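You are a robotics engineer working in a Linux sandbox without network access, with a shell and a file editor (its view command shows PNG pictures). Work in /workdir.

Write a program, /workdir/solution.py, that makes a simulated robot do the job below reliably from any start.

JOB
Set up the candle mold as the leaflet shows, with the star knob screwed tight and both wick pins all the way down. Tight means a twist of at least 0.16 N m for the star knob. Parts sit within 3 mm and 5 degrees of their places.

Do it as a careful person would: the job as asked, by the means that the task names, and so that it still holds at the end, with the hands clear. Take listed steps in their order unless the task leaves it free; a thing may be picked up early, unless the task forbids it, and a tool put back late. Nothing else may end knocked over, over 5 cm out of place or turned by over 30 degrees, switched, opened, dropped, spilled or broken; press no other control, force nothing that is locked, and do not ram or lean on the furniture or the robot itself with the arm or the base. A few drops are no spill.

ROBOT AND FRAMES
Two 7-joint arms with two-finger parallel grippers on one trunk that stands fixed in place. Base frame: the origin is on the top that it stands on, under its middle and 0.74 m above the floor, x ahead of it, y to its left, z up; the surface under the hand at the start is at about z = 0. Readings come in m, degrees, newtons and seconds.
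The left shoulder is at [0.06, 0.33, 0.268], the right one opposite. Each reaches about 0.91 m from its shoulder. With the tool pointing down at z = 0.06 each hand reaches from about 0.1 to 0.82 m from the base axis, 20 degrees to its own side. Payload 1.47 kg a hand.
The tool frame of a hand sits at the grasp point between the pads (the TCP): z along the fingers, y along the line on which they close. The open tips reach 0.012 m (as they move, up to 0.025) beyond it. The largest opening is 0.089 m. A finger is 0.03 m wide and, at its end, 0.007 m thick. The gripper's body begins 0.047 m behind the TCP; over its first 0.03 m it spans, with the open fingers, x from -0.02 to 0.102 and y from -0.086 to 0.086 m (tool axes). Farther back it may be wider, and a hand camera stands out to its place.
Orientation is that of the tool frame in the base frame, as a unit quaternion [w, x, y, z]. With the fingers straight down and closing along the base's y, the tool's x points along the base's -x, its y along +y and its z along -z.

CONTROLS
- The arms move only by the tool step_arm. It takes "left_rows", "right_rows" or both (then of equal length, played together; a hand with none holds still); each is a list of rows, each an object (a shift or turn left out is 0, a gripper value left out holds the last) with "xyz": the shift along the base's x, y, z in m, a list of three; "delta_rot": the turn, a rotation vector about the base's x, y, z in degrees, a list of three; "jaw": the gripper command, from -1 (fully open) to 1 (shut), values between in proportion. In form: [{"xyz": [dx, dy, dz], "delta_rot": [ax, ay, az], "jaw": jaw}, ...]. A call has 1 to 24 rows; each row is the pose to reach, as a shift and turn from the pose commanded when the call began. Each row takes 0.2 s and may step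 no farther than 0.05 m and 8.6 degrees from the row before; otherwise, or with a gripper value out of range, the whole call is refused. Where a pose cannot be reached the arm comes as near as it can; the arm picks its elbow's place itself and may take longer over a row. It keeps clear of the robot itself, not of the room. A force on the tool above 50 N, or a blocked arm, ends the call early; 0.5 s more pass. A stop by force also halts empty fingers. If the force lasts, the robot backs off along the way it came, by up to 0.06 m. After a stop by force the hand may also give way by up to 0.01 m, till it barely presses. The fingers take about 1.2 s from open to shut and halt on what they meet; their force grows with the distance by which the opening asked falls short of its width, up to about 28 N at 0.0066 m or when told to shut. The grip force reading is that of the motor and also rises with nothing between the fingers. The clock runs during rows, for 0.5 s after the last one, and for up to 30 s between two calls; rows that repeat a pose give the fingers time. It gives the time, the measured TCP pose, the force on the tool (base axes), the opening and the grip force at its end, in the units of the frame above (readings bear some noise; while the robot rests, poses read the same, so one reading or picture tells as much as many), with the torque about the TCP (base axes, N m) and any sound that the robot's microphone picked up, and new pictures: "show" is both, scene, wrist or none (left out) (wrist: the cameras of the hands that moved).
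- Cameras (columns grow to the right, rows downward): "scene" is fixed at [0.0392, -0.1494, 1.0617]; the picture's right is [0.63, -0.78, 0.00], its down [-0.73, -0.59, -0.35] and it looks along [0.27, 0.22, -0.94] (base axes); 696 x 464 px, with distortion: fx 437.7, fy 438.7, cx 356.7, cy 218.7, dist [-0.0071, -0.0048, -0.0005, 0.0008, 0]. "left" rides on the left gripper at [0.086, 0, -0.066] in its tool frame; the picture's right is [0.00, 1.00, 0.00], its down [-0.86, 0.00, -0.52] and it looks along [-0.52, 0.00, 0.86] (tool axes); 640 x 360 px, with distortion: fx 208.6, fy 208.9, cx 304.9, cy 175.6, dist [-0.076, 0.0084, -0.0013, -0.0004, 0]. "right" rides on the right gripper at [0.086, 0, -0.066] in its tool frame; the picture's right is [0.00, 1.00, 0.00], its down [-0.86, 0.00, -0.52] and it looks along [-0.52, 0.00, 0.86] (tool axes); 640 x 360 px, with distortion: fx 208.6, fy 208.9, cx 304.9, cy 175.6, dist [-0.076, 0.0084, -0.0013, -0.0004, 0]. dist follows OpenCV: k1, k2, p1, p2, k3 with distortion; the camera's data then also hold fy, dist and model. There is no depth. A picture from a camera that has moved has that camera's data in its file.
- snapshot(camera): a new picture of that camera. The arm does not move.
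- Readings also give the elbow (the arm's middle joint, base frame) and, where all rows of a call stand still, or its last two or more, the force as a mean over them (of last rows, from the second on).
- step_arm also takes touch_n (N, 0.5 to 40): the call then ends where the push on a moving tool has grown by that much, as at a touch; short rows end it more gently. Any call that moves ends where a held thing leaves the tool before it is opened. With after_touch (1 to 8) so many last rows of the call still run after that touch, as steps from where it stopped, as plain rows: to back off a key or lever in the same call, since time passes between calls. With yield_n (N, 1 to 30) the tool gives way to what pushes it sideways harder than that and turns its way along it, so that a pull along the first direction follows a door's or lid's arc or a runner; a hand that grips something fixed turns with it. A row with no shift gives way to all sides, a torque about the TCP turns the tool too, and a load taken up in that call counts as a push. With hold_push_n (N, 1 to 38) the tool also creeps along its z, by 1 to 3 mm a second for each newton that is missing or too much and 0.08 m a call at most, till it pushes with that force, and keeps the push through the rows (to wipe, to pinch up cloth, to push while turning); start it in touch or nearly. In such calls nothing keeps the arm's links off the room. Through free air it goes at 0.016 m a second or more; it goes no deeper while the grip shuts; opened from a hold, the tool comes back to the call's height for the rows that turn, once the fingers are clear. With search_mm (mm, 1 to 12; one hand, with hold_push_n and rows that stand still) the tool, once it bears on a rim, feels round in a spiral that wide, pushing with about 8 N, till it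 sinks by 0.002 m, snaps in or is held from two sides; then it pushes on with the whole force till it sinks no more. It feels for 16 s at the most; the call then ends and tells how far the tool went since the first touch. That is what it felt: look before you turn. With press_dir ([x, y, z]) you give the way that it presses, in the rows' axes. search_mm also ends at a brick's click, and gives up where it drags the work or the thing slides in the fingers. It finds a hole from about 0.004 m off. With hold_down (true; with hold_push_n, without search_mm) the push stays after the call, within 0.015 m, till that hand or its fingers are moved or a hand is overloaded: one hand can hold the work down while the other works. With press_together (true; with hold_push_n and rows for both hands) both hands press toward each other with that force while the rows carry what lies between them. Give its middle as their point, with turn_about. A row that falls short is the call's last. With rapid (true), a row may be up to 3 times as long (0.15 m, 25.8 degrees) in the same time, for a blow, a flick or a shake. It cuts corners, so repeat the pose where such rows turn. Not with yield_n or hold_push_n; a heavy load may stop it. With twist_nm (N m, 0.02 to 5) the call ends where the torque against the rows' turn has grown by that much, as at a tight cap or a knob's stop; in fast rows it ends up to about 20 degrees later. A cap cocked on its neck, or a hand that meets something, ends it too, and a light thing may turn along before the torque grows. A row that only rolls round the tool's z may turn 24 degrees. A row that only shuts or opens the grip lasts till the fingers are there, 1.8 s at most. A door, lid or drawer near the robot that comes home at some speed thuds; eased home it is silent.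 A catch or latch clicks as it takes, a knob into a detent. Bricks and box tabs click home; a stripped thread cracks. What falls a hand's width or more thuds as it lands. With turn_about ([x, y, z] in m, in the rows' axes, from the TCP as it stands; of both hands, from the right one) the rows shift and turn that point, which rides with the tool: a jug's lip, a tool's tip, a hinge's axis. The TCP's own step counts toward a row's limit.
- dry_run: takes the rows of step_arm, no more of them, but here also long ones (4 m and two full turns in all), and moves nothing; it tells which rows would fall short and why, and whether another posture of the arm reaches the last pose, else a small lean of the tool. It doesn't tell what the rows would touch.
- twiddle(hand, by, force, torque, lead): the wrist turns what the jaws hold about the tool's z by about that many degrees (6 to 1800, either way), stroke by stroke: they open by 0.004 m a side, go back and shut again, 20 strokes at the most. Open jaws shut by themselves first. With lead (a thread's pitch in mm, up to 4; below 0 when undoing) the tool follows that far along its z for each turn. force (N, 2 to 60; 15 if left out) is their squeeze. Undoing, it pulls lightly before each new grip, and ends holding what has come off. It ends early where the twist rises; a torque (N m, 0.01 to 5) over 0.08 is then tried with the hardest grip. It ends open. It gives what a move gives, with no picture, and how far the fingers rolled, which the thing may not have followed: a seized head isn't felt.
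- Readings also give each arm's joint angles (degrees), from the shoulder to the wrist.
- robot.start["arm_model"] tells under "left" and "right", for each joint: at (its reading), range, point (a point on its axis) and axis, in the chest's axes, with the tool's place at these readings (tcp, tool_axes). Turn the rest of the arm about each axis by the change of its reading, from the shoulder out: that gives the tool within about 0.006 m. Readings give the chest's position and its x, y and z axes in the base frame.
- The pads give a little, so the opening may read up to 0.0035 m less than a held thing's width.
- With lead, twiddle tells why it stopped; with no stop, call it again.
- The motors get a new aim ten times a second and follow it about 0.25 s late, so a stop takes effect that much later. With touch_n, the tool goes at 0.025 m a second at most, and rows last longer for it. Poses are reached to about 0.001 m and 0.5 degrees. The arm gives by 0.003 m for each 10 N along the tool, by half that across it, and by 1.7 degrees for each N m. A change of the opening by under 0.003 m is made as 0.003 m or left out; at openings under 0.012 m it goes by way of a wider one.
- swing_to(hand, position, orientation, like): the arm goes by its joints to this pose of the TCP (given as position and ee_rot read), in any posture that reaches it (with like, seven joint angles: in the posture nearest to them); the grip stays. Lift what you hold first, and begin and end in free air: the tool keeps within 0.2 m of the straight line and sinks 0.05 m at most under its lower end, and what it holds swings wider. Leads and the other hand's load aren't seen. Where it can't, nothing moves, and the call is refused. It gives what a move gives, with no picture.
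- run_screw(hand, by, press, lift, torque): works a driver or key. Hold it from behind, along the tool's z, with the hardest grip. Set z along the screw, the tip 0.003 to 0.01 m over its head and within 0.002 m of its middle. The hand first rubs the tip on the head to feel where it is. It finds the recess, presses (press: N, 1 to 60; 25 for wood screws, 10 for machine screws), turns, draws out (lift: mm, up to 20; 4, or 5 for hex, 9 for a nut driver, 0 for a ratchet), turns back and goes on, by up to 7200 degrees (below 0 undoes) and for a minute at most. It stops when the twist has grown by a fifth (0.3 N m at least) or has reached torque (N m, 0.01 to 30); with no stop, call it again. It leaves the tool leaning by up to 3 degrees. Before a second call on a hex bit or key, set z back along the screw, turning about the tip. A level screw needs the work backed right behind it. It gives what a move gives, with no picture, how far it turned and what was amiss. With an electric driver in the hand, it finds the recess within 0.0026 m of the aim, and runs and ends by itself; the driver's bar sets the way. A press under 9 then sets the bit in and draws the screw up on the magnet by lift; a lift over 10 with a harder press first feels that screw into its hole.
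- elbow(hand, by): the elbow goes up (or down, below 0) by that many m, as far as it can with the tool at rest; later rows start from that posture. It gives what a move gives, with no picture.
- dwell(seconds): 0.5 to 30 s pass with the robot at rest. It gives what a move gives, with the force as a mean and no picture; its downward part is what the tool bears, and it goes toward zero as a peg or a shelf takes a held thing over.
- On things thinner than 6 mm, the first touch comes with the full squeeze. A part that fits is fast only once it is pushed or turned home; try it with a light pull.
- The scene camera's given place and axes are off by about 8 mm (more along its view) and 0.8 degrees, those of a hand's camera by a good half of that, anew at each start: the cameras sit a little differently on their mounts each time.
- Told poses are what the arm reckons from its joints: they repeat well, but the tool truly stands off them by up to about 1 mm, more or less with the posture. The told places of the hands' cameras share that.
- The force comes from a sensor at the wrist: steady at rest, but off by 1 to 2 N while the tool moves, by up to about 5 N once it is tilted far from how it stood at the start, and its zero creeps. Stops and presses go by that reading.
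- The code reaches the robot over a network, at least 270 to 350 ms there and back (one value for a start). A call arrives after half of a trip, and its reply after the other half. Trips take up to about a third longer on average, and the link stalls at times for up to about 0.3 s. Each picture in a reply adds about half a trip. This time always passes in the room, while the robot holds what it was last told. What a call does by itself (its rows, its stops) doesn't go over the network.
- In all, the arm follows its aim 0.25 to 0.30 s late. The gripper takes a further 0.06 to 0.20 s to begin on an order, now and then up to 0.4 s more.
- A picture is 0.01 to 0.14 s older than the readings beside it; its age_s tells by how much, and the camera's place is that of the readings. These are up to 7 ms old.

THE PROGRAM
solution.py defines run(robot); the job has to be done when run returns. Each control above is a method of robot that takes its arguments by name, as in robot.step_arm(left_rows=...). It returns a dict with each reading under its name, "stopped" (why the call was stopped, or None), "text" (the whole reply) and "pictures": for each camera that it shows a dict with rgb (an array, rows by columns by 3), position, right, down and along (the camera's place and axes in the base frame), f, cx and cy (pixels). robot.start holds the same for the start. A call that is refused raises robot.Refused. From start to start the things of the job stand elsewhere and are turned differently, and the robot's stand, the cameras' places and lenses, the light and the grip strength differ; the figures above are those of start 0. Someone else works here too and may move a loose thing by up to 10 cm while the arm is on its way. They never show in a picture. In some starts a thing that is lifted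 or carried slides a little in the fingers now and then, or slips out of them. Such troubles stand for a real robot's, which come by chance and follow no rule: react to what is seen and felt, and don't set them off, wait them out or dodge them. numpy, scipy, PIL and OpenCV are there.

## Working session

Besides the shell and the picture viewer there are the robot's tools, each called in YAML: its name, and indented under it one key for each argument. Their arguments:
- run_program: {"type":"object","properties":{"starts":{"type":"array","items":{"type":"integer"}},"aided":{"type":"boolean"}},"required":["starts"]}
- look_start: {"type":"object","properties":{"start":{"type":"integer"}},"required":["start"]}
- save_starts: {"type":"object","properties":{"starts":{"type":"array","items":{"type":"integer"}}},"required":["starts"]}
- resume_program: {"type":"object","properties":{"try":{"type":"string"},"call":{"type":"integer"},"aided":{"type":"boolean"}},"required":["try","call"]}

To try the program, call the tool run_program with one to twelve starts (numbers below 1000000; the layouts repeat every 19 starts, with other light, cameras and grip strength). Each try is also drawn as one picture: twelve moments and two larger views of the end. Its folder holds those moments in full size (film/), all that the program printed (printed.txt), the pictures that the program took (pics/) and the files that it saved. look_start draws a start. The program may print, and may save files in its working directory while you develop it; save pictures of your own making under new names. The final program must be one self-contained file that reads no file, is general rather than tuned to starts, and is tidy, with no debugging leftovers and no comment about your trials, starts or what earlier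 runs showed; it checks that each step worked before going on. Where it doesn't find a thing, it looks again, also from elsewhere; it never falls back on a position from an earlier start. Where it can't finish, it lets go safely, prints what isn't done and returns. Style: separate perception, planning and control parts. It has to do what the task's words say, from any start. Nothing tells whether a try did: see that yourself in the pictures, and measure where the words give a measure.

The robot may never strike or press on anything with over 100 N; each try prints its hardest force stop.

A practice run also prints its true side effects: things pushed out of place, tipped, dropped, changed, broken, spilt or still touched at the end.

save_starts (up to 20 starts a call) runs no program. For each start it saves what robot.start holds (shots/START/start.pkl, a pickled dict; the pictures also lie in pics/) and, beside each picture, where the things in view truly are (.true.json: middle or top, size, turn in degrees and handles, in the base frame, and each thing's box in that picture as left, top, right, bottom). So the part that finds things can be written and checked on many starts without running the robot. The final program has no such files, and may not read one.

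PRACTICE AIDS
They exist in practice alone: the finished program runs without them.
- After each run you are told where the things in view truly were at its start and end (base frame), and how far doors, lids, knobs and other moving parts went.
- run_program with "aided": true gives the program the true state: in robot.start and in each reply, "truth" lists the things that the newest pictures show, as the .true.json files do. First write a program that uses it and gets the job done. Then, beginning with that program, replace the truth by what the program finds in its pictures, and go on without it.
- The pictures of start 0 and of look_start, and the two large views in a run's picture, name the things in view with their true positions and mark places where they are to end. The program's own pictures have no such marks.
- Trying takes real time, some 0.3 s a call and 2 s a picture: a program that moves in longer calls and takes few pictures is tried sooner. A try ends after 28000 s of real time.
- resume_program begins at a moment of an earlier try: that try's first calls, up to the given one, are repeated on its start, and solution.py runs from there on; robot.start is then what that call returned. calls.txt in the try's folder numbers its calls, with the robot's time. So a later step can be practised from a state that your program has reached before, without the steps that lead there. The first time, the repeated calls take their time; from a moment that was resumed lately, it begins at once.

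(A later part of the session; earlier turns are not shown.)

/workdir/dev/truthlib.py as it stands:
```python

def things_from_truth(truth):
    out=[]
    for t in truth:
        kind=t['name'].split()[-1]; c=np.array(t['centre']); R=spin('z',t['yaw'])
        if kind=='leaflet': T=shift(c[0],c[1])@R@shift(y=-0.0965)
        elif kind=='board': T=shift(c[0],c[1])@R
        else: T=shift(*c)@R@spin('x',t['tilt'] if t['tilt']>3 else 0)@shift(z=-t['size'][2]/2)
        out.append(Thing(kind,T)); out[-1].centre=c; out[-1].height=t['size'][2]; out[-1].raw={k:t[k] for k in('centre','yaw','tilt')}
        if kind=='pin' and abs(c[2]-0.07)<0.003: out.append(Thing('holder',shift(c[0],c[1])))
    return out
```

```bash
cd /workdir; cat dev/src/30_planning.py dev/src/35_grasps.py
```

```text
# ======================================================================================================
# Planning
# ======================================================================================================

UPPER_ARM = np.array([0.0525, 0.0, 0.293])
FOREARM = np.array([-0.0775, 0.0, 0.3425])
WRIST_TO_TCP = np.array([-0.076, 0.0, 0.247])
TOOL_FLIP = np.diag([-1.0, -1.0, 1.0])
LEAST_ELBOW_BEND = 33.0
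FAR = 0.03
ARM_ROOM = box(1.1, 1.3, 0, 0.75, x=0.35)


def rot(axis, radians):
    return spin(axis, np.degrees(radians))[..., :3, :3]


def hand_balls(opening):
    """Balls (centres in the tool frame, radii with their safety margins) that cover the hand."""
    pad, tip = opening / 2, tip_reach(opening)
    swing = np.arcsin((pad - 0.009) / 0.055) + np.radians(27)
    pivot = np.array([0, 0.035, -0.091])
    knuckle = pivot + 0.049 * np.array([0, np.sin(swing), np.cos(swing)])
    across = np.linspace(-0.0145, 0.0145, 7)
    finger = [(lattice(across, (pad + 0.0005, pad + 0.0065), (tip - 0.0005, tip - 0.006)), 0.002),
              (lattice(across, (pad + 0.0005, pad + 0.0125), tip - np.array([0.013, 0.021, 0.029])), 0.003),
              (lattice((-0.009, 0, 0.009), (pad + 0.009,), tip - np.array([0.038, 0.048])), 0.012),
              (np.linspace([0, pad + 0.011, tip - 0.046], knuckle, 5), 0.013),
              (np.linspace(knuckle, pivot, 4)[1:3], 0.013)]
    body = [(lattice((-0.008, 0.008), np.linspace(-0.04, 0.04, 7), (-0.059, -0.075)), 0.017),
            (lattice((-0.005, 0.005), np.linspace(-0.03, 0.03, 5), (-0.097,)), 0.027),
            (lattice((0,), (-0.018, 0, 0.018), (-0.122, -0.145)), 0.041),
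            (lattice((-0.045, -0.034), (-0.008, 0.008), (-0.092, -0.106, -0.12)), 0.017),
            (np.linspace([0.035, 0, -0.122], [0.08, 0, -0.092], 6), 0.012),
            (lattice((0.085, 0.101), (-0.007, 0.007), (-0.069, -0.087)), 0.021)]
    groups = finger + [(centres * (1, -1, 1), radius) for centres, radius in finger] + body
    return (np.vstack([centres for centres, _ in groups]),
            np.concatenate([np.full(len(centres), radius) for centres, radius in groups]))


class Arm:
    """Kinematics of one arm; joint angles are in degrees, as the robot reads them."""

    LINK_RADII = np.repeat([0.075, 0.070, 0.064, 0.058], [5, 3, 4, 4])

    def __init__(self, side, start):
        model = start["arm_model"][side]
        self.side = side
        self.shoulder = np.array(model["point"][0]) + start["chest position"]
        self.signs = np.where(np.arange(7) % 2, 1.0, np.sign(model["axis"][0][2]))
        self.low, self.high = np.array(model["range"]).T + [[6.0], [-6.0]]
        self.low[3] = LEAST_ELBOW_BEND

    def column(self, radius):
        """The fixed part of the arm, under its shoulder."""
        return drum(radius, 0, 0.33).at(shift(*self.shoulder[:2]))

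    def room_to_roll(self, joints):
        """How far the last joint can still turn the tool clockwise about its z."""
        last = np.asarray(joints)[..., 6]
        return self.high[6] - last if self.signs[6] > 0 else last - self.low[6]

    def _chain(self, joints):
        angles = np.radians(np.asarray(joints) * self.signs)
        turns = list(itertools.accumulate((rot("zy"[i % 2], angles[..., i]) for i in range(7)), np.matmul))
        elbow = self.shoulder + turns[2] @ UPPER_ARM
        wrist = elbow + turns[3] @ FOREARM
        return turns, elbow, wrist, wrist + turns[5] @ WRIST_TO_TCP

    def tool(self, joints):
        turns, _, _, tcp = self._chain(joints)
        pose = np.zeros(tcp.shape[:-1] + (4, 4)) + np.eye(4)
        pose[..., :3, :3], pose[..., :3, 3] = turns[6] @ TOOL_FLIP, tcp
        return pose

    def link_balls(self, joints):
        """Centres of balls (with LINK_RADII) along the upper arm, the forearm and the wrist."""
        turns, elbow, wrist, tcp = self._chain(joints)
        forearm = elbow + turns[3] @ (FOREARM * (1, 0, 0.3))
        neck = wrist + turns[5] @ (WRIST_TO_TCP * (1, 0, 0))
        flange = tcp - 0.17 * turns[6][..., 2]
        spans = [(self.shoulder + 0 * elbow, elbow, np.linspace(0, 1, 5)), (elbow, forearm, [0.5]),
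                 (forearm, wrist, np.linspace(0, 1, 6)), (wrist, neck, [0.5]), (neck, flange, [0, 0.5, 1])]
        return np.stack([a + (b - a) * t for a, b, ts in spans for t in ts], -2)

    def within_limits(self, joints):
        return ((joints > self.low) & (joints < self.high)).all(-1)

    def postures(self, pose):
        """All joint angles, in steps of the last joint, that give this tool pose."""
        last = np.radians(np.arange(-168.0, 169.0, 1.5))
        hand = pose[:3, :3] @ TOOL_FLIP @ rot("z", -last)
        to_wrist = pose[:3, 3] - hand @ WRIST_TO_TCP - self.shoulder
        upper, fore = np.linalg.norm(UPPER_ARM), np.linalg.norm(FOREARM)
        cosine = ((to_wrist ** 2).sum(1) - upper ** 2 - fore ** 2) / (2 * upper * fore)
        bend = (np.arccos(np.clip(cosine, -1, 1)) + np.arctan2(UPPER_ARM[0], UPPER_ARM[2])
                - np.arctan2(FOREARM[0], FOREARM[2]))
        span = UPPER_ARM + rot("y", bend) @ FOREARM
        lean = np.arctan2(span[:, 0], span[:, 2])
        line, hinge = unit(to_wrist), hand[:, :, 1]
        along = (hinge * line).sum(1)
        across = hinge - along[:, None] * line
        swivel = -along / (np.tan(bend - lean) * np.linalg.norm(across, axis=1) + 1e-12)
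        valid = (np.abs(cosine) < 1) & (np.abs(swivel) < 1)
        swivel, across, found = np.clip(swivel, -1, 1)[:, None], unit(across), []
        for turn, flip in itertools.product((1, -1), repeat=2):
            out = swivel * across + turn * np.sqrt(1 - swivel ** 2) * np.cross(line, across)
            arm = np.stack([out, np.cross(line, out), line], -1) @ rot("y", -lean)
            rest = np.swapaxes(arm @ rot("y", bend), 1, 2) @ hand
            angles = [np.arctan2(flip * arm[:, 1, 2], flip * arm[:, 0, 2]),
                      flip * np.arccos(np.clip(arm[:, 2, 2], -1, 1)),
                      np.arctan2(flip * arm[:, 2, 1], -flip * arm[:, 2, 0]), bend,
                      np.arctan2(-rest[:, 0, 1], rest[:, 1, 1]), np.arctan2(-rest[:, 2, 0], rest[:, 2, 2]), last]
            joints = np.degrees(np.stack(angles, 1)) * self.signs
            found.append(joints[valid & self.within_limits(joints)])
        return np.vstack(found)

    def strain(self, joints):
        """How awkward postures are: 0 for an upright elbow and joints far from their ends."""
        room = np.minimum(joints - self.low, self.high - joints)
        return ((joints[..., 2] / 70) ** 2 + (joints[..., 4] / 110) ** 2 + (joints[..., 0] / 200) ** 2
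                + 2.0 * (joints[..., 5] < -5) + (np.maximum(0, 1 - room / 25) ** 2).sum(-1))

    def follow(self, joints, poses):
        """The joint path of least motion along straight lines through poses, or None if there is none."""
        joints = np.array(joints, float)
        path, last = [joints], self.tool(joints)
        for corner in poses:
            for goal in between(last, corner, 0.012, 5.0):
                for _ in range(2):
                    turns, elbow, wrist, tcp = self._chain(joints)
                    axes = np.array([turns[i][:, 2 - i % 2] for i in range(7)]) * self.signs[:, None]
                    pivots = np.array([self.shoulder] * 3 + [elbow, wrist, wrist, tcp])
                    jacobian = np.vstack([np.cross(axes, tcp - pivots).T, axes.T])
                    way, turn = difference(frame(turns[6] @ TOOL_FLIP, tcp), goal)
                    step = np.linalg.lstsq(jacobian, np.r_[way, np.radians(turn)], rcond=None)[0]
                    joints = joints + np.degrees(step)
                if np.abs(joints - path[-1]).max() > 14 or not self.within_limits(joints):
                    return None
                path.append(joints)
            last = corner


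class Space:
    """What one arm has to keep clear of: the table, the things on it and the rest of the robot."""

    def __init__(self, arm, solids, other_arm, other_joints):
        self.arm = arm
        self.solids = solids + MAST + [other_arm.column(0.09)]
        self.column = arm.column(0.09)
        hand, radii = hand_balls(FULL_OPENING)
        self.other = np.vstack([other_arm.link_balls(other_joints), carry(other_arm.tool(other_joints), hand[::3])])
        self.other_radii = np.r_[Arm.LINK_RADII, radii[::3]] + 0.06

    def gaps(self, centres, radii, solids):
        """For each set of balls, its least gap (up to FAR) to the table, the other arm and each solid."""
        flat, sizes = centres.reshape(-1, 3), np.tile(radii, len(centres))
        low, high = flat.min(0) - radii.max() - FAR, flat.max(0) + radii.max() + FAR
        gaps = np.full((len(solids) + 2, len(flat)), FAR)
        gaps[0] = np.minimum(flat[:, 2] - sizes, FAR)
        near = ((self.other + self.other_radii[:, None] > low) & (self.other - self.other_radii[:, None] < high)).all(1)
        if near.any():
            gaps[1] = np.minimum((cdist(flat, self.other[near]) - self.other_radii[near]).min(1) - sizes, FAR)
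        for row, solid in zip(gaps[2:], solids):
            middle, extent = solid.pose[:3, 3], np.abs(solid.pose[:3, :3]) @ solid.half
            if (middle + extent > low).all() and (middle - extent < high).all():
                close = np.flatnonzero(np.abs(flat[:, 2] - middle[2]) - sizes < extent[2] + FAR)
                row[close] = np.minimum(solid.distance(flat[close]) - sizes[close], FAR)
        return gaps.reshape(len(gaps), len(centres), -1).min(2).T

    def hand_gaps(self, poses, opening):
        centres, radii = hand_balls(opening)
        return self.gaps(carry(np.asarray(poses), centres), radii, self.solids + [self.column])

    def load_gaps(self, poses, load):
        """Gaps of a held part, whose pose is given in the tool frame."""
        points = np.vstack([solid.surface() for solid in load.solids()])
        return self.gaps(carry(np.asarray(poses), points), np.full(len(points), 0.003), self.solids + [self.column])

    def link_gaps(self, path):
        balls, radii = self.arm.link_balls(path), Arm.LINK_RADII
        hand, sizes = hand_balls(FULL_OPENING)
        hand = carry(self.arm.tool(path), hand[::5])
        own = np.linalg.norm(hand[:, :, None] - balls[:, None, :4], axis=-1) - sizes[::5, None] - radii[:4]
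        return np.min([self.gaps(balls[:, 1:], radii[1:], self.solids).min(1), own.min((1, 2)),
                       (self.column.distance(balls[:, 9:]) - radii[9:]).min(1) + 0.03], 0)

    def path_gaps(self, path, opening, load=None):
        poses = self.arm.tool(path)
        gaps = np.minimum(self.link_gaps(path), self.hand_gaps(poses, opening).min(1))
        return gaps if load is None else np.minimum(gaps, self.load_gaps(poses, load).min(1))


class Route:
    """A search for swings, straight lines in joint space, from one posture to another."""

    def __init__(self, space, start, goal, opening, load, barred):
        self.space, self.arm, self.opening, self.load, self.barred = space, space.arm, opening, load, barred
        self.ends = np.array([start, goal], float)
        self.end_places = self.arm.tool(self.ends)[:, :3, 3]
        self.end_gaps = space.path_gaps(self.ends, opening, load)

    def is_clear(self, start, end):
        """Whether a swing is allowed and free, with more room away from the route's ends than at them."""
        if any(np.allclose((start, end), leg, atol=3) for leg in self.barred):
            return False
        path = np.linspace(start, end, int(np.abs(end - start).max() / 3) + 3)
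        tcp = self.arm.tool(path)[:, :3, 3]
        chord = unit(tcp[-1] - tcp[0])
        along = np.clip((tcp - tcp[0]) @ chord, 0, np.linalg.norm(tcp[-1] - tcp[0]))
        if (np.linalg.norm(tcp - tcp[0] - along[:, None] * chord, axis=1).max() > 0.16
                or tcp[:, 2].min() < min(tcp[0, 2], tcp[-1, 2]) - 0.03):
            return False
        needed = np.minimum((self.end_gaps - 0.002 + 0.1 * cdist(tcp, self.end_places)).min(1), 0.02)
        return bool((self.space.path_gaps(path, self.opening, self.load) >= needed).all())

    def usual_stops(self):
        """Postures over each end, and upright ones between the ends."""
        for seed, rise, inward in itertools.product(self.ends, (0.06, 0.14, 0.24), (0.0, 0.1, 0.2)):
            pose = self.arm.tool(seed)
            home = unit((self.arm.shoulder - pose[:3, 3]) * (1, 1, 0))
            path = self.arm.follow(seed, [moved(pose, rise * UP + inward * home)])
            if path is not None:
                yield path[-1]
        for blend, back in itertools.product(np.linspace(*self.ends, 5), (-10.0, -35.0)):
            joints = np.array([blend[0] + blend[2], back, 0.0, 85.0 - back, 0.0, 95.0, blend[6]])
            if self.arm.within_limits(joints):
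                yield joints

    def random_stops(self):
        """The postures along a way that is found by growing a tree from each end; none if the trees don't meet."""
        random, trees = np.random.default_rng(len(self.barred)), [[[end]] for end in self.ends]

        def extend(tree, target):
            trail = min(tree, key=lambda trail: np.linalg.norm(trail[-1] - target))
            while (gap := np.abs(target - trail[-1]).max()) > 0.01:
                joints = trail[-1] + (target - trail[-1]) * min(1, 30 / gap)
                if ARM_ROOM.distance(self.arm.link_balls(joints)).max() > 0 or not self.is_clear(trail[-1], joints):
                    break
                trail = trail + [joints]
                tree.append(trail)
            return trail

        for turn in range(200):
            aim = self.ends[0] + random.random() * (self.ends[1] - self.ends[0]) + random.normal(0, 20 + turn / 4, 7)
            trail = extend(trees[turn % 2], np.clip(aim, self.arm.low, self.arm.high))
            other = extend(trees[1 - turn % 2], trail[-1])
            if np.allclose(other[-1], trail[-1], atol=0.02):
                return trail[1:] + other[1:-1]
        return []

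    def shortest(self, stops):
        """The postures after the start on the shortest free way by these stops, or None."""
        nodes, queue, reached = [*self.ends, *stops], [(0.0, 0, ())], set()
        while queue:
            cost, node, trail = heapq.heappop(queue)
            if node in reached or trail and not self.is_clear(nodes[trail[-1]], nodes[node]):
                continue
            if node == 1:
                return [nodes[i] for i in trail[1:] + (1,)]
            reached.add(node)
            for other in set(range(len(nodes))) - reached:
                step, ahead, behind = (np.abs(nodes[a] - nodes[b]).max()
                                       for a, b in ((node, other), (other, 1), (node, 1)))
                heapq.heappush(queue, (cost + step + ahead - behind + 50 * (other != 1), other, trail + (node,)))
        return None

    def find(self):
        return self.shortest([]) or self.shortest(self.usual_stops()) or self.shortest(self.random_stops())

@dataclass(eq=False)
class Grasp:
    """A tool pose in the part's frame, the opening that holds the part, and the opening to come with."""
    pose: np.ndarray
    width: float
    pitch: float
    cost: float

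    @property
    def wide(self):
        return min(self.width + 0.018, FULL_OPENING)


def grasp_on_axis(width, height, pitch, across=0.0, depth=0.0, turn=0.0, cost=0.0):
    """The point of the part's axis at this height lies "depth" behind the fingertips and "across" off their middle."""
    pose = (spin("z", turn) @ shift(z=height) @ spin("x", 180) @ spin("y", pitch)
            @ shift(-across, 0, depth - tip_reach(width)))
    return Grasp(pose, width, pitch, cost + 0.3 * (pitch < 0))


def usual_grasps(kind):
    """Grasps from about the part's upper side that leave its foot free for the seat."""
    for pitch in range(-60, 61, 10):
        sine, cost = np.sin(np.radians(abs(pitch))), (abs(pitch) / 25) ** 1.5
        corner = -np.sign(pitch) * min(0.008, 0.0004 * abs(pitch))
        dip = (0.015 - abs(corner)) * sine
        if kind == "seal" and abs(pitch) <= 40:
            yield grasp_on_axis(2 * FLANGE_RADIUS, 0.003 + dip, pitch, corner, cost=cost)
        elif kind == "tube":
            for grip, more in ((0.030, 0.0), (0.018, 1.0)):
                yield grasp_on_axis(2 * TUBE_RADIUS, TUBE_LENGTH - grip, pitch, corner, cost=cost + more)
        elif kind == "yoke" and abs(pitch) <= 30:
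            yield grasp_on_axis(YOKE[1], 0.004 + 0.015 * sine, pitch, cost=cost)
        elif kind == "knob":
            for width, turn, more in ((STAR_FLATS, 0, 0.0), (2 * STAR_RADIUS, 30, 1.0)):
                yield grasp_on_axis(width, max(HUB_TOP, 0.003 + 0.015 * sine), pitch, turn=turn, cost=cost + more)
        elif kind == "pin":
            yield grasp_on_axis(2 * HEAD_RADIUS, HEAD_BOTTOM + 0.003 + dip, pitch, corner, cost=cost)


# Where else a part can be pinched: (width, height on its axis, turn about its axis, least depth between the pads).
PINCHES = {"seal": [(2 * FLANGE_RADIUS, 0.006, 0, 0.001), (2 * PLUG_RADIUS, 0.013, 0, 0.002)],
           "tube": [(2 * TUBE_RADIUS, TUBE_LENGTH - 0.024, 0, 0.004), (2 * TUBE_RADIUS, TUBE_LENGTH - 0.012, 0, 0.004)],
           "yoke": [(YOKE[1], 0.012, 0, 0.004)],
           "knob": [(STAR_FLATS, 0.017, 0, 0.003), (2 * STAR_RADIUS, 0.017, 30, 0.002), (2 * STAR_RADIUS, 0.0135, 30, 0.002)],
           "pin": [(2 * HEAD_RADIUS, 0.107, 0, 0.002)]}


def other_grasps(kind, step):
    """Grasps from any side, for parts that lie awkwardly."""
    for (width, height, turn, depth), pitch, across in itertools.product(PINCHES[kind], range(-180, 180, step),
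                                                                         (0.0, -0.009, 0.009)):
        depth += 0.003 * abs(np.sin(np.radians(pitch))) * (kind != "pin")
        yield grasp_on_axis(width, height, pitch, across, depth, turn, 2 + abs(pitch) / 60 + 50 * abs(across))


@dataclass
class Visit:
    """A reach to a tool pose: the posture to begin in, and the corners of the ways in and out, and the gap under the part."""
    side: str
    joints: np.ndarray
    way_in: list
    way_out: list
    cost: float
    gap: float = 0.0


CLEAR_HEIGHT, BACK_OFF = 0.145, 0.04


def ways_up(arm, pose, first, below):
    """Ways from a tool pose, through a first shift, to where what hangs "below" the TCP is over everything."""
    near = moved(pose, first)
    home = unit((arm.shoulder - pose[:3, 3]) * (1, 1, 0))
    rise = max(CLEAR_HEIGHT + below - near[2, 3], 0.015)
    for inward in (0.0, 0.04, 0.09, 0.15, -0.05):
        yield [near, moved(near, rise * UP + inward * home)]


def hang_of(load):
    return max(0.03, -min(solid.surface()[:, 2].min() for solid in load.solids()))


def plan_visit(space, pose, opening, load, lift, joints_now, taking, roll):
    """Plans the empty way (along the fingers) and the loaded way (upward) to and from a tool pose."""
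    arm = space.arm
    postures = arm.postures(pose)
    if not len(postures):
        return None
    costs = arm.strain(postures) + np.abs(postures - joints_now).max(1) / 300
    costs[(space.link_gaps(postures) < 0) | (arm.room_to_roll(postures) < roll)] = np.inf
    below = hang_of(Thing(load.kind, frame(pose[:3, :3]) @ load.pose))

    def first_free(joints, ways, held):
        for way in ways:
            path = arm.follow(joints, way)
            if (path is not None and space.path_gaps(path, opening).min() > 0
                    and (not held or space.load_gaps(arm.tool(path[int(lift / 0.012) + 1:]), load).min() > 0)):
                return way, path[-1]
        return None

    for _ in range(4):
        best = int(np.argmin(costs))
        if not np.isfinite(costs[best]):
            break
        joints, cost = postures[best], costs[best]
        costs[np.abs(postures - joints).max(1) < 25] = np.inf
        empty = first_free(joints, ways_up(arm, pose, -BACK_OFF * pose[:3, 2], 0.03), False)
        loaded = empty and first_free(joints, ways_up(arm, pose, lift * UP, below), True)
        if loaded:
            (way_in, begin), (way_out, _) = (empty, loaded) if taking else (loaded, empty)
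            return Visit(arm.side, begin, way_in[::-1] + [pose], way_out, float(cost))
    return None


def tool_poses(space, part_poses, grasp):
    """The (cost, tool pose) pairs of a grasp at which the hand is free and maybe in reach, cheapest first."""
    poses = part_poses @ grasp.pose
    wrist = poses[:, :3, 3] - WRIST_TO_TCP[2] * poses[:, :3, 2] - space.arm.shoulder
    poses = poses[(poses[:, 2, 2] < -0.3) & (np.linalg.norm(wrist, axis=1) < 0.72)]
    if not len(poses):
        return []
    gaps = np.minimum(space.hand_gaps(poses, grasp.wide), space.hand_gaps(poses, grasp.width))
    costs = (np.maximum(0, 1 - gaps / 0.015) ** 2).sum(1) + 2 * (1 + poses[:, 2, 2]) + 3 * np.abs(poses[:, 2, 1])
    return [(costs[i], poses[i]) for i in np.argsort(costs) if gaps[i].min() > 0]


def best_visit(space, kind, part_poses, grasp, joints_now, taking, lift, roll=0.0):
    """The best of the first few visits that work with this grasp at any of the part's poses."""
    load, best, tries = Thing(kind, invert(grasp.pose)), None, 0
    for cost, pose in tool_poses(space, part_poses, grasp):
        if best is not None and (cost + 0.3 > best.cost or tries > 5):
            break
        visit = plan_visit(space, pose, grasp.wide, load, lift, joints_now, taking, roll)
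        tries += visit is not None
        if visit is not None and (best is None or visit.cost + cost < best.cost):
            visit.cost += cost
            best = visit
    return best
```

```bash
cd /workdir; cat dev/src/38_planner.py dev/src/40_control.py
```

```text
THREAD_START = 150.0
STOPOVER_COST, HIGHEST_COST = 1.5, 40
OPEN_PLACE = np.array([0.45, -0.2, 0.0])
ON_ITS_SIDE = spin("y", 88) @ spin("z", 30)


def downward(x, y, z, yaw, pitch=0.0):
    return shift(x, y, z) @ spin("z", yaw) @ spin("x", 180) @ spin("y", pitch)


def overview_poses(side):
    sign = OUTWARD[side]
    return [downward(0.32, 0.2 * sign, 0.38, 0, 15), downward(0.5, 0, 0.38, -90 * sign, 15)]


def search_poses(side):
    sign = OUTWARD[side]
    return overview_poses(side) + [downward(0.4, 0.3 * sign, 0.38, 90 * sign, 15), downward(0.55, 0.1 * sign, 0.38, 0, 15),
                                   downward(0.4, 0.1 * sign, 0.38, 160 * sign, 10)]


@dataclass
class Goal:
    """Where a part is to be put: into its seat, or down on the mat, turned by up to some angle, to be taken anew."""
    pose: np.ndarray
    on_mold: bool
    free_turn: float = 180.0


@dataclass
class Transfer:
    cost: float
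    part: Thing
    grasp: Grasp
    take: Visit
    goal: Goal


class Planner:
    """Chooses arms, grasps and ways for the scene as it is known."""

    def __init__(self, arms, scene, joints_of):
        self.arms, self.scene, self.joints_of = arms, scene, joints_of
        self.unseen = []
        self.setbacks = Counter()
        self.rest = {}
        for side, arm in arms.items():
            postures = arm.postures(downward(0.2, 0.6 * OUTWARD[side], 0.40, 60 * OUTWARD[side]))
            self.rest[side] = postures[arm.strain(postures).argmin()]

    def space(self, side, without=None, other_joints=None):
        """What an arm has to avoid, with the other arm at rest unless its joints are given."""
        solids = [solid for thing in self.scene.things if thing not in (without, self.scene.held)
                  for solid in thing.solids()]
        return Space(self.arms[side], solids + self.unseen, self.arms[OTHER[side]],
                     self.rest[OTHER[side]] if other_joints is None else other_joints)

    def posture(self, side, pose):
        """The easiest free posture for a tool pose, or None."""
        postures = self.arms[side].postures(pose)
        if len(postures):
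            postures = postures[self.space(side).path_gaps(postures, FULL_OPENING) > 0.005]
        return postures[self.arms[side].strain(postures).argmin()] if len(postures) else None

    def round_views(self, side, middle):
        """Postures that look at a point on the table from three sides."""
        for turn in bearing(middle - self.arms[side].shoulder) + np.array([-100, 0, 100]):
            postures = (self.posture(side, downward(*middle[:2], height, turn) @ shift(-0.03)) for height in (0.2, 0.27))
            yield from itertools.islice((joints for joints in postures if joints is not None), 1)

    def put(self, side, part, grasp, goal, joints):
        """The visit that puts a held part at its goal, or None.

        The knob has to sit in line with the wrist. If the fingers are in the way, a part may be let go
        a little over the mat, and a pin a little over its seat.
        """
        screwing = goal.on_mold and part.kind == "knob"
        if screwing and angle_between(grasp.pose[:3, 2], -UP) > 4:
            return None
        if goal.on_mold:
            poses = goal.pose @ twins_of(part.kind, any_turn=screwing)
        else:
            twins = frame(goal.pose[:3, :3]) @ twins_of(part.kind, 2)
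            tools = twins @ grasp.pose
            poses = (shift(*goal.pose[:3, 3]) @ spin("z", np.arange(-goal.free_turn, goal.free_turn, 15))
                     @ twins[np.argmin(np.abs(tools[:, 2, 1]) + tools[:, 2, 2])])
        space = self.space(side, part)
        for gap in (0.0, 0.008, 0.016) if part.kind == "pin" or not goal.on_mold else (0.0,):
            lift = 0.01 + (ENTRY_DEPTH[part.kind] - gap) * goal.on_mold
            visit = best_visit(space, part.kind, shift(z=0.003 + gap) @ poses, grasp, joints, False, lift,
                               THREAD_START * screwing)
            if visit:
                return replace(visit, cost=visit.cost + 200 * gap, gap=gap)
        return None

    def takes(self, part, stands_for=None, fineness=1):
        """The ways of taking a part: (least cost, part, grasp, a function that plans the visit)."""
        on_mold = any(np.linalg.norm((part.middle - mold.middle)[:2]) < 0.08 for mold in self.scene.of_kind("base"))
        lift = ENTRY_DEPTH[part.kind] + 0.01 if on_mold else 0.05 if part.kind == "pin" else 0.02
        poses = part.pose @ twins_of(part.kind, 12 / fineness)
        grasps = [*usual_grasps(part.kind), *other_grasps(part.kind, 15 // fineness)]
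        return [(grasp.cost + self.setbacks[part.kind, side, grasp.pitch], stands_for or part, grasp,
                 cache(partial(best_visit, space, part.kind, poses, grasp, self.joints_of(side), True, lift)))
                for side in SIDES for space in [self.space(side, stands_for or part)] for grasp in grasps]

    def transfer(self, takes, goal, limit):
        """The cheapest of the takes, if there is one under the limit, after which the part can be put at the goal."""
        best = None
        for cost, part, grasp, plan in sorted(takes, key=lambda take: take[0]):
            if cost + 1.5 > limit:
                break
            take = not (goal.on_mold and part.kind == "knob" and grasp.pitch) and plan()
            put = take and cost + take.cost + 0.5 < limit and self.put(take.side, part, grasp, goal, take.joints)
            if put and cost + take.cost + put.cost < limit:
                best = Transfer(cost + take.cost + put.cost, part, grasp, take, goal)
                limit = best.cost
        return best

    def stopovers(self, part, near, attitude=np.eye(4)):
        """Goals on bare mat, apart from everything and from each other, nearest to a point first.

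        A part that is not upright there has its top toward the robot.
        """
        spots, lying = self.scene.bare_spots, Thing(part.kind, frame(attitude[:3, :3]))
        for solid in self.scene.solids(part):
            spots = spots[solid.distance(spots + 0.005 * UP) > 0.05 + np.ptp(part.points(), axis=0).max() / 2]
        while len(spots):
            spot = spots[np.linalg.norm(spots - near, axis=1).argmin()]
            spots = spots[np.linalg.norm(spots - spot, axis=1) > 0.07]
            turned = spin("z", bearing(-spot) - bearing(attitude[:3, 2])) @ lying.pose
            yield Goal(moved(turned, spot - lying.points()[:, 2].min() * UP), False, 180 if lying.tilt < 5 else 45)

    def by_stopover(self, part, takes, seat, limit):
        """The cheapest transfer that stands the part where it is easily fitted from; its cost includes that."""
        best = None
        for near in ((part.middle + seat.pose[:3, 3]) / 2, OPEN_PLACE):
            for stop in itertools.islice(self.stopovers(part, near), 4):
                second = self.transfer(self.takes(Thing(part.kind, stop.pose), part), seat, min(limit - 3, 7))
                first = second and self.transfer(takes, stop, limit - second.cost - STOPOVER_COST)
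                if first:
                    best = replace(first, cost=first.cost + second.cost + STOPOVER_COST)
                    limit = best.cost - 1
        return best

    def to_open_place(self, part, takes):
        """A transfer that lays an upside-down part on its side, or else just brings the part to an open place."""
        for attitude in [ON_ITS_SIDE] * (part.tilt > 100 and part.kind in ("seal", "knob")) + [part.pose]:
            stops = (stop for stop in self.stopovers(part, OPEN_PLACE, attitude)
                     if np.linalg.norm(stop.pose[:2, 3] - part.pose[:2, 3]) > 0.06)
            for stop in itertools.islice(stops, 5):
                if transfer := self.transfer(takes, stop, HIGHEST_COST):
                    return transfer
        return None

    def fetch(self, parts, seat):
        """A transfer of one of the parts into the seat, or to a place from which that is easier."""
        for fineness in (1, 3):
            takes = {part: self.takes(part, fineness=fineness) for part in parts}
            best = self.transfer(sum(takes.values(), []), seat, HIGHEST_COST)
            for part in parts:
                if part.kind != "pin" and (best is None or best.cost > 8):
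                    best = self.by_stopover(part, takes[part], seat, best.cost if best else HIGHEST_COST) or best
            for part in parts:
                best = best or self.to_open_place(part, takes[part])
            if best:
                return best
        raise Stuck(f"no way was found to take the {parts[0].kind}")


# ======================================================================================================
# Control
# ======================================================================================================

def jaw_for(opening):
    return float(np.clip(1 - 2 * opening / FULL_OPENING, -1, 1))


class Hands:
    """Moves the arms and keeps their newest readings."""

    def __init__(self, robot):
        self.robot = robot
        self.state = robot.start
        self.aims = {}

    def ask(self, control, **arguments):
        try:
            return getattr(self.robot, control)(**arguments)
        except self.robot.Refused as refusal:
            raise Barred(f"{control} was refused: {refusal}") from None

    def act(self, control, **arguments):
        """Calls a control that moves; returns why it was stopped, or None."""
        self.state, self.aims = self.ask(control, **arguments), {}
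        return self.state["stopped"]

    def picture(self, side):
        return self.ask("snapshot", camera=side)["pictures"][side]

    def pose(self, side):
        w, x, y, z = self.state[side + "_ee_rot"]
        return frame(Rotation.from_quat([x, y, z, w]).as_matrix(), self.state[side + "_position"])

    def is_at(self, side, pose, distance, angle):
        way, turn = difference(self.pose(side), pose)
        return np.linalg.norm(way) < distance and np.linalg.norm(turn) < angle

    def aim(self, side):
        """The pose from which rows count: the one last commanded or, where that is not known, the measured one."""
        known = side in self.aims and self.is_at(side, self.aims[side], 0.002, 1.5)
        return self.aims[side] if known else self.pose(side)

    def joints(self, side):
        return np.array(self.state[side + "_joint angles"], float)

    def opening(self, side):
        return self.state[side + "_opening"]

    def height(self, side):
        return self.state[side + "_position"][2]

    def load(self, side):
        """The force that pulls the hand down."""
        return -self.state[side + "_contact_force"][2]

    def swing(self, arm, joints):
        pose = arm.tool(joints)
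        x, y, z, w = Rotation.from_matrix(pose[:3, :3]).as_quat().tolist()
        if stopped := self.act("swing_to", hand=arm.side, position=pose[:3, 3].tolist(), orientation=[w, x, y, z],
                               like=joints.tolist()):
            raise Trouble(f"the {arm.side} arm was stopped on its way: {stopped}")
        self.aims[arm.side] = pose

    def play(self, side, poses, **options):
        """Plays one row for each pose; returns why it was stopped, or None."""
        start = self.aim(side)
        rows = [{"xyz": way.tolist(), "delta_rot": turn.tolist()}
                for way, turn in (difference(start, pose) for pose in poses)]
        stopped = self.act("step_arm", **{side + "_rows": rows}, **options)
        if not stopped and "hold_push_n" not in options:
            self.aims[side] = poses[-1]
        return stopped

    def move(self, side, corners, step=0.04, **options):
        """Goes along straight lines through the corners."""
        corners = [self.aim(side)] + corners
        for stretch in range(13):
            poses = [pose for a, b in zip(corners, corners[1:])
                     for pose in between(a, b, min(step * 1.3 ** stretch, 0.048), 8.0)]
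            if len(poses) <= 24:
                break
        return self.play(side, poses, **options)

    def go(self, side, corners, **options):
        """The same through free air, where any stop or shortfall is trouble."""
        stopped = self.move(side, corners, **options)
        if stopped or not self.is_at(side, corners[-1], 0.006, 4):
            raise Trouble(f"the {side} hand did not arrive: {stopped or 'it fell short'}")

    def lift(self, side, by, **options):
        return self.move(side, [moved(self.aim(side), by * UP)], **options)

    def sink(self, side, depth, pace):
        """Goes straight down, at this pace (m a row), till the hand touches something."""
        return self.lift(side, -depth, step=pace, touch_n=3)

    def press(self, side, newtons):
        self.play(side, [self.aim(side)] * 3, hold_push_n=newtons, press_dir=[0, 0, -1])

    def roll(self, side, degrees, pace, **options):
        """Turns the hand about its fingers' line, clockwise as the hand sees it."""
        turns = np.linspace(0, degrees, int(np.ceil(abs(degrees) / pace)) + 1)[1:]
        rows = [{"delta_rot": (turn * self.pose(side)[:3, 2]).tolist()} for turn in turns]
        return self.act("step_arm", **{side + "_rows": rows}, **options)

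    def grip(self, side, opening):
        """Drives the fingers to an opening; returns the one that they reach."""
        if abs(self.opening(side) - opening) > 0.003:
            aims = self.aims
            self.act("step_arm", **{side + "_rows": [{"jaw": jaw_for(opening)}]})
            self.aims = aims
        return self.opening(side)

    def lower(self, side, height):
        """Feels its way down toward a height of the hand; returns by how much it stays above that."""
        for _ in range(4):
            start = self.height(side)
            long_way = [(start - 0.008, 0.001), (height + 0.008, 0.004)] if start - height > 0.03 else []
            for goal, pace in long_way + [(height - 0.002, 0.001)]:
                if self.height(side) > goal and self.sink(side, self.height(side) - goal, pace):
                    break
            touch = self.height(side)
            self.press(side, 5)
            if self.height(side) - height < 0.002 or touch - self.height(side) < 0.001:
                break
        return self.height(side) - height

    def start_thread(self, arm):
        """Turns the held knob onto the post under a light push; returns whether it then stands a light pull."""
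        side = arm.side
        turn = min(float(arm.room_to_roll(self.joints(side))), 200.0)
        self.roll(side, turn, 12, hold_push_n=4, twist_nm=0.12)
        height = self.height(side)
        for _ in range(8):
            self.lift(side, 0.0008)
            if self.load(side) > 2.0:
                return True
            if self.height(side) > height + 0.002:
                break
        self.lift(side, 0.005)
        self.roll(side, -turn, 20)
        return False

    def screw_down(self, arm, height):
        """Screws the knob down; it is tight if, with the hand at this height, it stops a turn at the full twist."""
        side = arm.side
        for _ in range(6):
            if self.act("twiddle", hand=side, by=1800, lead=THREAD_PITCH_MM, torque=TIGHT_TWIST):
                if arm.room_to_roll(self.joints(side)) < 30:
                    self.roll(side, -60, 20)
                gripped = abs(self.grip(side, 0) - STAR_FLATS) < 0.006
                stopped = self.roll(side, 24, 1, hold_push_n=8, twist_nm=TIGHT_TWIST)
                if gripped and "torque" in (stopped or "") and self.height(side) - height < 0.004:
                    return True
        return False
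```

```bash
cd /workdir; cat dev/src/50_job.py; cat dev/dbg.py dev/build.sh
```

```text
# ======================================================================================================
# The job
# ======================================================================================================

STEPS = [("seal", -1), ("seal", 1), ("tube", -1), ("tube", 1), ("yoke", 0), ("knob", 0), ("pin", -1), ("pin", 1)]
TRIES_A_STEP = 12
PECKS = 0.0012 * np.array([(0, 0), (1, 0), (-1, 0), (0, 1), (0, -1), (2, 0), (-2, 0),
                           (1.2, 1.2), (-1.2, 1.2), (1.2, -1.2), (-1.2, -1.2)])
PIN_SLIDE = 0.025


@dataclass
class Hold:
    """A part in a hand: how it was taken, where it sits in the tool frame, and how often fitting it has failed."""
    side: str
    transfer: Transfer
    place: np.ndarray
    failures: int = 0


class Job:
    def __init__(self, robot):
        self.hands = Hands(robot)
        self.arms = {side: Arm(side, robot.start) for side in SIDES}
        self.scene = Scene([arm.column(0.065) for arm in self.arms.values()])
        self.planner = Planner(self.arms, self.scene, self.hands.joints)
        self.mounts = {side: Mount(carry(invert(self.hands.pose(side)), robot.start["pictures"][side]["position"]))
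                       for side in SIDES}
        self.side = SIDES[0]
        self.hold = None
        self.way_back = []
        self.trying = None
        self.knob_tight = False

    # ---- Getting about and looking

    @property
    def mold(self):
        if not self.scene.of_kind("base"):
            raise Moved("the base is not where it was")
        return self.scene.of_kind("base")[0]

    def swing_to(self, side, goal):
        hands, barred = self.hands, []
        load = Thing(self.scene.held.kind, self.hold.place) if self.hold and self.hold.side == side else None
        while np.abs(hands.joints(side) - goal).max() > 2:
            space = self.planner.space(side, other_joints=hands.joints(OTHER[side]))
            path = len(barred) < 5 and Route(space, hands.joints(side), goal, hands.opening(side), load, barred).find()
            if not path:
                raise Barred(f"no free way was found for the {side} arm")
            try:
                for joints in path:
                    leg = (hands.joints(side), joints)
                    hands.swing(self.arms[side], joints)
                return
            except Barred:
                barred.append(leg)

    def park(self, side):
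        if not self.hands.is_at(side, self.arms[side].tool(self.planner.rest[side]), 0.02, 20):
            self.swing_to(side, self.planner.rest[side])

    def travel(self, side, joints):
        self.park(OTHER[side])
        self.side = side
        self.swing_to(side, joints)

    def view(self, side):
        if self.hold:
            self.scene.held.pose = self.hands.pose(self.hold.side) @ self.hold.place
        return View(self.hands.picture(side), self.mounts[side], self.hands.pose(side), self.hands.opening(side))

    def views_from(self, side, postures):
        """Takes a picture from each posture that the arm can get to."""
        for joints in postures:
            if joints is not None:
                try:
                    self.travel(side, joints)
                except Trouble as trouble:
                    print(f"A view is left out: {trouble}.")
                else:
                    yield self.view(side)

    def survey(self):
        """Finds the things from above, and learns how each camera sits by looking at the base from three sides."""
        scene, planner = self.scene, self.planner
        scene.things, scene.calibrated = [], False
        planner.unseen = [box(0.8, 1.4, 0, 0.28, x=0.65)]
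        for side in SIDES:
            self.hands.lift(side, max(0.38 - self.hands.height(side), 0))
        overviews = [view for side in SIDES[::-1]
                     for view in self.views_from(side, [planner.posture(side, pose) for pose in overview_poses(side)])]
        scene.map_table(overviews)
        scene.discover(overviews, overviews, ("leaflet", "base", "board", "seal", "yoke"))
        if scene.missing("leaflet") or scene.missing("base"):
            raise Trouble("the leaflet or the base was not found")
        planner.unseen = [box(0.9, 1.4, 0, 0.135, x=0.6)]
        views = list(overviews)
        for side in SIDES:
            close = list(self.views_from(side, planner.round_views(side, self.mold.middle)))
            mount = self.mounts[side]
            mount.pose, mount.doubt = frame(), MOUNT_DOUBT
            if len(close) < 2 or not scene.calibrate(mount, [view for view in overviews if view.mount is mount] + close):
                raise Moved("the views of the base do not agree")
            views += close
        scene.things, scene.calibrated, planner.unseen = [], True, []
        scene.discover(overviews, views)

    def search(self, needed):
        """Looks for whatever is missing, from one place after another, till the needed kinds are all found."""
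        views = [self.view(self.side)]
        sides = (self.side, OTHER[self.side])
        more = (view for side in sides
                for view in self.views_from(side, [self.planner.posture(side, pose) for pose in search_poses(side)]))
        while views[-1] is not None:
            self.scene.discover(views[-2:], views, [kind for kind in KIT if self.scene.missing(kind)])
            if not any(self.scene.missing(kind) for kind in needed):
                return
            views.append(next(more, None))

    def look_at(self, target, earlier=()):
        """Measures the target, its neighbours and what the hand holds; ends the try if any has moved."""
        view = self.view(self.side)
        if self.hold:
            self.check_hold(view)
        if self.scene.update([*earlier, view], target.middle, target) > 0.007:
            raise Moved(f"things at the {target.kind} are not as they were")
        return view

    # ---- Taking and letting go

    def slipped(self):
        return self.hold is not None and self.hands.opening(self.hold.side) < 0.6 * self.hold.transfer.grasp.width

    def check_hold(self, view):
        if self.slipped():
            raise Moved(f"the {self.scene.held.kind} slipped out")
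        tool = self.hands.pose(self.hold.side)
        if not self.scene.measure_held(view, tool, self.hands.opening(self.hold.side)):
            print(f"The {self.scene.held.kind} does not show well in the hand.")
        self.hold.place = invert(tool) @ self.scene.held.pose

    def take(self, transfer):
        part, grasp, visit = transfer.part, transfer.grasp, transfer.take
        side, (above, near, at) = visit.side, visit.way_in
        planned = at @ invert(grasp.pose)
        self.hands.grip(side, grasp.wide)
        self.travel(side, visit.joints)
        first = self.look_at(part)
        self.way_back = [above]
        self.hands.go(side, [near])
        self.look_at(part, [first])
        change = nearest_twin(part.kind, part.pose, planned) @ invert(planned)
        self.way_back = [change @ near, above]
        self.hands.go(side, [change @ near, change @ at], step=0.008, touch_n=5)
        tool = self.hands.pose(side)
        if not 0.8 * grasp.width < self.hands.grip(side, 0) < grasp.width + 0.005:
            self.hands.grip(side, grasp.wide)
            raise Trouble(f"the fingers did not close on the {part.kind} as planned")
        self.hold, self.scene.held = Hold(side, transfer, invert(tool) @ change @ planned), part
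        self.way_back = [moved(corner, (change @ at - at)[:3, 3]) for corner in visit.way_out]
        self.back_away()
        self.check_hold(self.view(side))

    def back_away(self):
        """Draws the hand back into free air, also after a part has slipped out on that way."""
        corners, self.way_back = self.way_back, []
        if corners and self.hands.move(self.side, corners) and self.slipped():
            self.hands.move(self.side, corners[-1:])

    def let_go(self, visit):
        """Opens the fingers and draws them back; returns the part."""
        side, part = self.side, self.scene.held
        part.pose = self.hands.pose(side) @ self.hold.place
        self.hands.grip(side, self.hold.transfer.grasp.wide)
        self.hold = self.scene.held = None
        self.way_back = [visit.way_out[-1]]
        self.hands.move(side, [self.hands.aim(side) @ shift(z=-BACK_OFF)], step=0.02)
        return part

    def plan_put(self, goal):
        hold = self.hold
        grasp = replace(hold.transfer.grasp, pose=invert(hold.place))
        return self.planner.put(hold.side, self.scene.held, grasp, goal, self.hands.joints(hold.side))

    def set_down(self):
        """Puts the held part on bare mat: where that was planned, or else nearby, upright or as it is held."""
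        side, part, planned = self.hold.side, self.scene.held, self.hold.transfer.goal
        nearby = [itertools.islice(self.planner.stopovers(part, part.middle, attitude), 10)
                  for attitude in (frame(), part.pose)]
        visit = next(filter(None, map(self.plan_put, itertools.chain([planned] * (not planned.on_mold), *nearby))), None)
        if visit is None:
            raise Trouble(f"no place was found to set the {part.kind} down")
        pose = visit.way_in[-1] @ self.hold.place
        self.travel(side, visit.joints)
        view = self.view(side)
        self.check_hold(view)
        if self.scene.update([view], pose[:3, 3]) > 0.007:
            raise Moved("things near the bare mat are not as they were")
        self.way_back = [visit.way_in[0]]
        self.hands.go(side, [moved(pose, 0.005 * UP) @ invert(self.hold.place)])
        self.hands.sink(side, 0.006 if visit.gap else 0.012, 0.001)
        self.let_go(visit)
        part.pose = moved(part.pose, -part.points()[:, 2].min() * UP)
        self.scene.update([self.view(side)], part.middle, part)
        self.back_away()

    # ---- Fitting

    def sight(self, step, like):
        """Measures the seat and the held part; returns the tool pose, turned like another, that seats the part."""
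        (kind, end), view = step, self.look_at(self.mold)
        seat, tool = self.mold.pose @ seat_of(kind, end), self.hands.pose(self.side)
        if kind == "pin":
            seat = self.scene.pin_seat(self.mold, end, view)
            self.hold.place = invert(tool) @ swivel_to_tip(view, self.scene.held.pose, tool[:3, 1])
        return nearest_twin(kind, seat, like, any_turn=kind == "knob") @ invert(self.hold.place)

    def insert(self, step, visit):
        """Lowers the held part into its seat; where it lands on a rim, it tries again a little to the side.

        A pin that binds on the last stretch is left to slide the rest of the way.
        """
        side, kind, hands = self.side, step[0], self.hands
        entry, like = ENTRY_DEPTH[kind], visit.way_in[-1] @ self.hold.place
        hover, play = (entry + 0.025, PIN_SLIDE - visit.gap) if kind == "pin" else (entry + 0.01, 0.003)
        tool = self.sight(step, like)
        for peck in PECKS:
            self.way_back = [moved(tool, hover * UP), visit.way_in[0]]
            hands.go(side, self.way_back[:1], step=0.015)
            tool = self.sight(step, like)
            ahead = unit(tool[:3, 0] * (1, 1, 0))
            tool = moved(tool, peck[0] * ahead + peck[1] * np.cross(UP, ahead))
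            hands.go(side, [moved(tool, (entry + 0.003) * UP)], step=0.008)
            if kind == "knob":
                hands.lower(side, tool[2, 3] + entry)
                if hands.start_thread(self.arms[side]):
                    self.knob_tight = hands.screw_down(self.arms[side], tool[2, 3])
                    return
            elif hands.lower(side, tool[2, 3] + visit.gap) < play:
                return
        raise Trouble(f"the {kind} does not go in")

    def deliver(self, step):
        """Puts the held part into its seat and checks that it sits there; sets it down if it is held unsuitably."""
        kind, end = step
        suits = self.scene.held.kind == kind and self.hold.failures < (3 if kind == "pin" else 1)
        visit = suits and self.plan_put(Goal(self.mold.pose @ seat_of(kind, end), True))
        if not visit:
            self.set_down()
            return
        self.travel(self.hold.side, visit.joints)
        self.insert(step, visit)
        part = self.let_go(visit)
        if not self.scene.seat(part, end, self.view(self.side)):
            raise Trouble(f"the {kind} does not sit in its place")
        self.back_away()

    # ---- The order of things

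    def steps_left(self):
        fitted = [part for mold in self.scene.of_kind("base") for part in mold.fitted] or self.scene.last_fitted
        done = {(part.kind, round(part.pose[0, 3] / CAVITY_X)) for part in fitted}
        return [step for step in STEPS if step not in done]

    def work_on(self, step):
        if not self.scene.calibrated:
            self.survey()
        if any(self.scene.missing(kind) for kind in KIT):
            self.search(("base", step[0]))
        if not self.hold:
            parts = self.scene.of_kind(step[0])
            if not parts:
                raise Stuck(f"no {step[0]} was found")
            transfer = self.planner.fetch(parts, Goal(self.mold.pose @ seat_of(*step), True))
            self.trying = (step[0], transfer.take.side, transfer.grasp.pitch)
            self.take(transfer)
        self.deliver(step)

    def recover(self, trouble, kind):
        """Backs away, and makes sure that the next try rests on a new look or takes another way."""
        self.back_away()
        if self.slipped():
            self.scene.lose(self.scene.held)
            self.hold = self.scene.held = None
        elif isinstance(trouble, Stuck):
            for part in self.scene.of_kind(kind):
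                self.scene.lose(part)
        elif not isinstance(trouble, Moved):
            self.planner.setbacks[self.trying] += 3
            if self.hold:
                self.hold.failures += 1

    def assemble(self):
        tries = Counter()
        while self.steps_left() and tries[self.steps_left()[0]] < TRIES_A_STEP:
            step, self.trying = self.steps_left()[0], None
            tries[step] += 1
            try:
                self.work_on(step)
            except Trouble as trouble:
                print(f"At the {step[0]}: {trouble}.")
                tries[step] += 3 * isinstance(trouble, Stuck)
                self.recover(trouble, step[0])

    def finish(self):
        """Sets down what is still held, takes the hands away and tells how the job stands."""
        for _ in range(3):
            try:
                if self.hold:
                    self.set_down()
                self.park(self.side)
                break
            except Trouble as trouble:
                print(f"While clearing away: {trouble}.")
                self.recover(trouble, None)
        left = [f"a {kind} is not fitted" for kind, _ in self.steps_left()]
        left += ["the knob is not tight"] * (not self.knob_tight)
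        print("Not done: " + ", ".join(left) + "." if left else "The mold is set up.")


def run(robot):
    job = Job(robot)
    job.assemble()
    job.finish()


# ---- development only: logging
import pickle, time, traceback
LOG = open('log.txt', 'w')
def say(*a): print(*a, file=LOG, flush=True)
def r1(v, k=1000, n=1): return np.round(np.array(v, float) * k, n).tolist()
class Spy:
    def __init__(s, robot):
        s.r = robot; s.start = robot.start; s.Refused = robot.Refused; s.state = robot.start; s.n = 0; s.calls = 0; s.truth = []
    def __getattr__(s, name):
        def call(**k):
            try: o = getattr(s.r, name)(**k)
            except s.r.Refused as e: say('   REFUSED', name, e); raise
            s.calls += 1
            if 'left_position' in o: s.state = o
            if name == 'snapshot':
                s.n += 1; s.truth = o.get('truth', [])
                pickle.dump(dict(tag='', side=k['camera'], pic=o['pictures'][k['camera']], truth=s.truth, state={a: b for a, b in s.state.items() if a not in ('pictures', 'text', 'truth', 'arm_model')}), open('view%03d.pkl' % s.n, 'wb'))
                say(f'   c{s.calls} view{s.n}')
            else:
                h = k.get('hand') or ('left' if 'left_rows' in k else 'right'); rows = k.get(h + '_rows'); d = ''
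                if rows: d = f"{len(rows)}x " + ' '.join(f"{a}={r1(b) if a == 'xyz' else r1(b, 1, 2)}" for a, b in rows[-1].items() if a != 'delta_rot' or np.abs(b).max() > 0.05)
                opts = {a: b for a, b in k.items() if a not in ('hand', 'position', 'orientation', 'like', 'press_dir') and not a.endswith('_rows')}
                say(f"   c{s.calls} t{o['time_s']:.0f} {name[:5]} {h[0]} {d} {opts or ''} -> {r1(o[h + '_position'])} F{o[h + '_contact_force']} Tz{o[h + '_ft_torque'][2]} op{o[h + '_opening'] * 1000:.1f} {(o['stopped'] or '')[:110]}" + (' SOUND ' + str(o.get('heard')) if o.get('heard') else ''))
            return o
        return call
def err_of(spy, thing):
    out = []
    for t in things_from_truth(spy.truth):
        if t.kind == thing.kind:
            c = carry(thing.pose, [0, 0, t.height / 2]); out.append((np.linalg.norm(c - t.centre), r1(c - t.centre), round(thing.tilt, 1), t.raw['tilt'], round((heading(thing.pose) - t.raw['yaw'] + 30) % 60 - 30, 1)))
    return min(out)[1:] if out else None
def run(robot):
    spy = Spy(robot); job = Job(spy); plans = []; t0 = time.process_time()
    def wrap(name, before=None, after=None):
        obj = job if hasattr(job, name) else job.hands if hasattr(job.hands, name) else job.planner
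        f = getattr(obj, name)
        def g(*a):
            say('>>', name, before(*a) if before else '')
            try: o = f(*a)
            except Trouble as e: say('!!', name, type(e).__name__, e); raise
            if after: say('<<', name, after(o, *a))
            return o
        setattr(obj, name, g)
    def taking(t):
        plans.append(f'{t.part.kind[:2]}:{t.take.side[0]}{t.grasp.pitch}' + '*' * (not t.goal.on_mold)); return plans[-1], round(float(t.cost), 1)
    wrap('take', taking); wrap('deliver'); wrap('set_down'); wrap('search'); wrap('insert'); wrap('screw_down', None, lambda o, *a: o); wrap('fetch', None, lambda o, *a: round(time.process_time() - t0))
    wrap('lower', None, lambda o, *a: round(o * 1000, 1)); wrap('start_thread', None, lambda o, a: o); wrap('sight', None, lambda o, *a: (r1(o[:3, 3]), r1(job.hold.place[:3, 3])))
    wrap('survey', None, lambda o: [(t.kind, r1(t.pose[:3, 3], n=0), round(t.tilt)) for t in job.scene.things])
    wrap('look_at', None, lambda o, t, *a: (t.kind, err_of(spy, t), round(float(job.scene.shares.get(t, -1)), 2)))
    wrap('check_hold', None, lambda o, v: (err_of(spy, job.scene.held), [float(x) for x in job.scene.fits]))
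    job.scene.report = lambda k, share, T: say('report', k, round(share, 2), r1(T[:3, 3]), round(angle_between(T[:3, 2], UP), 1))
    try:
        job.assemble(); job.finish()
    except Exception:
        traceback.print_exc(file=LOG); LOG.flush(); raise
    print(' '.join(plans), 'cpu', round(time.process_time() - t0))
#!/bin/bash
# build.sh: development build; build.sh final: the program alone
cd /workdir
if [ "$1" = final ]; then cat dev/src/[0-5]*.py > solution.py; else cat dev/src/[0-5]*.py dev/truthlib.py dev/dbg.py "$@" > solution.py; fi
python3 -m py_compile solution.py && wc -l solution.py
```

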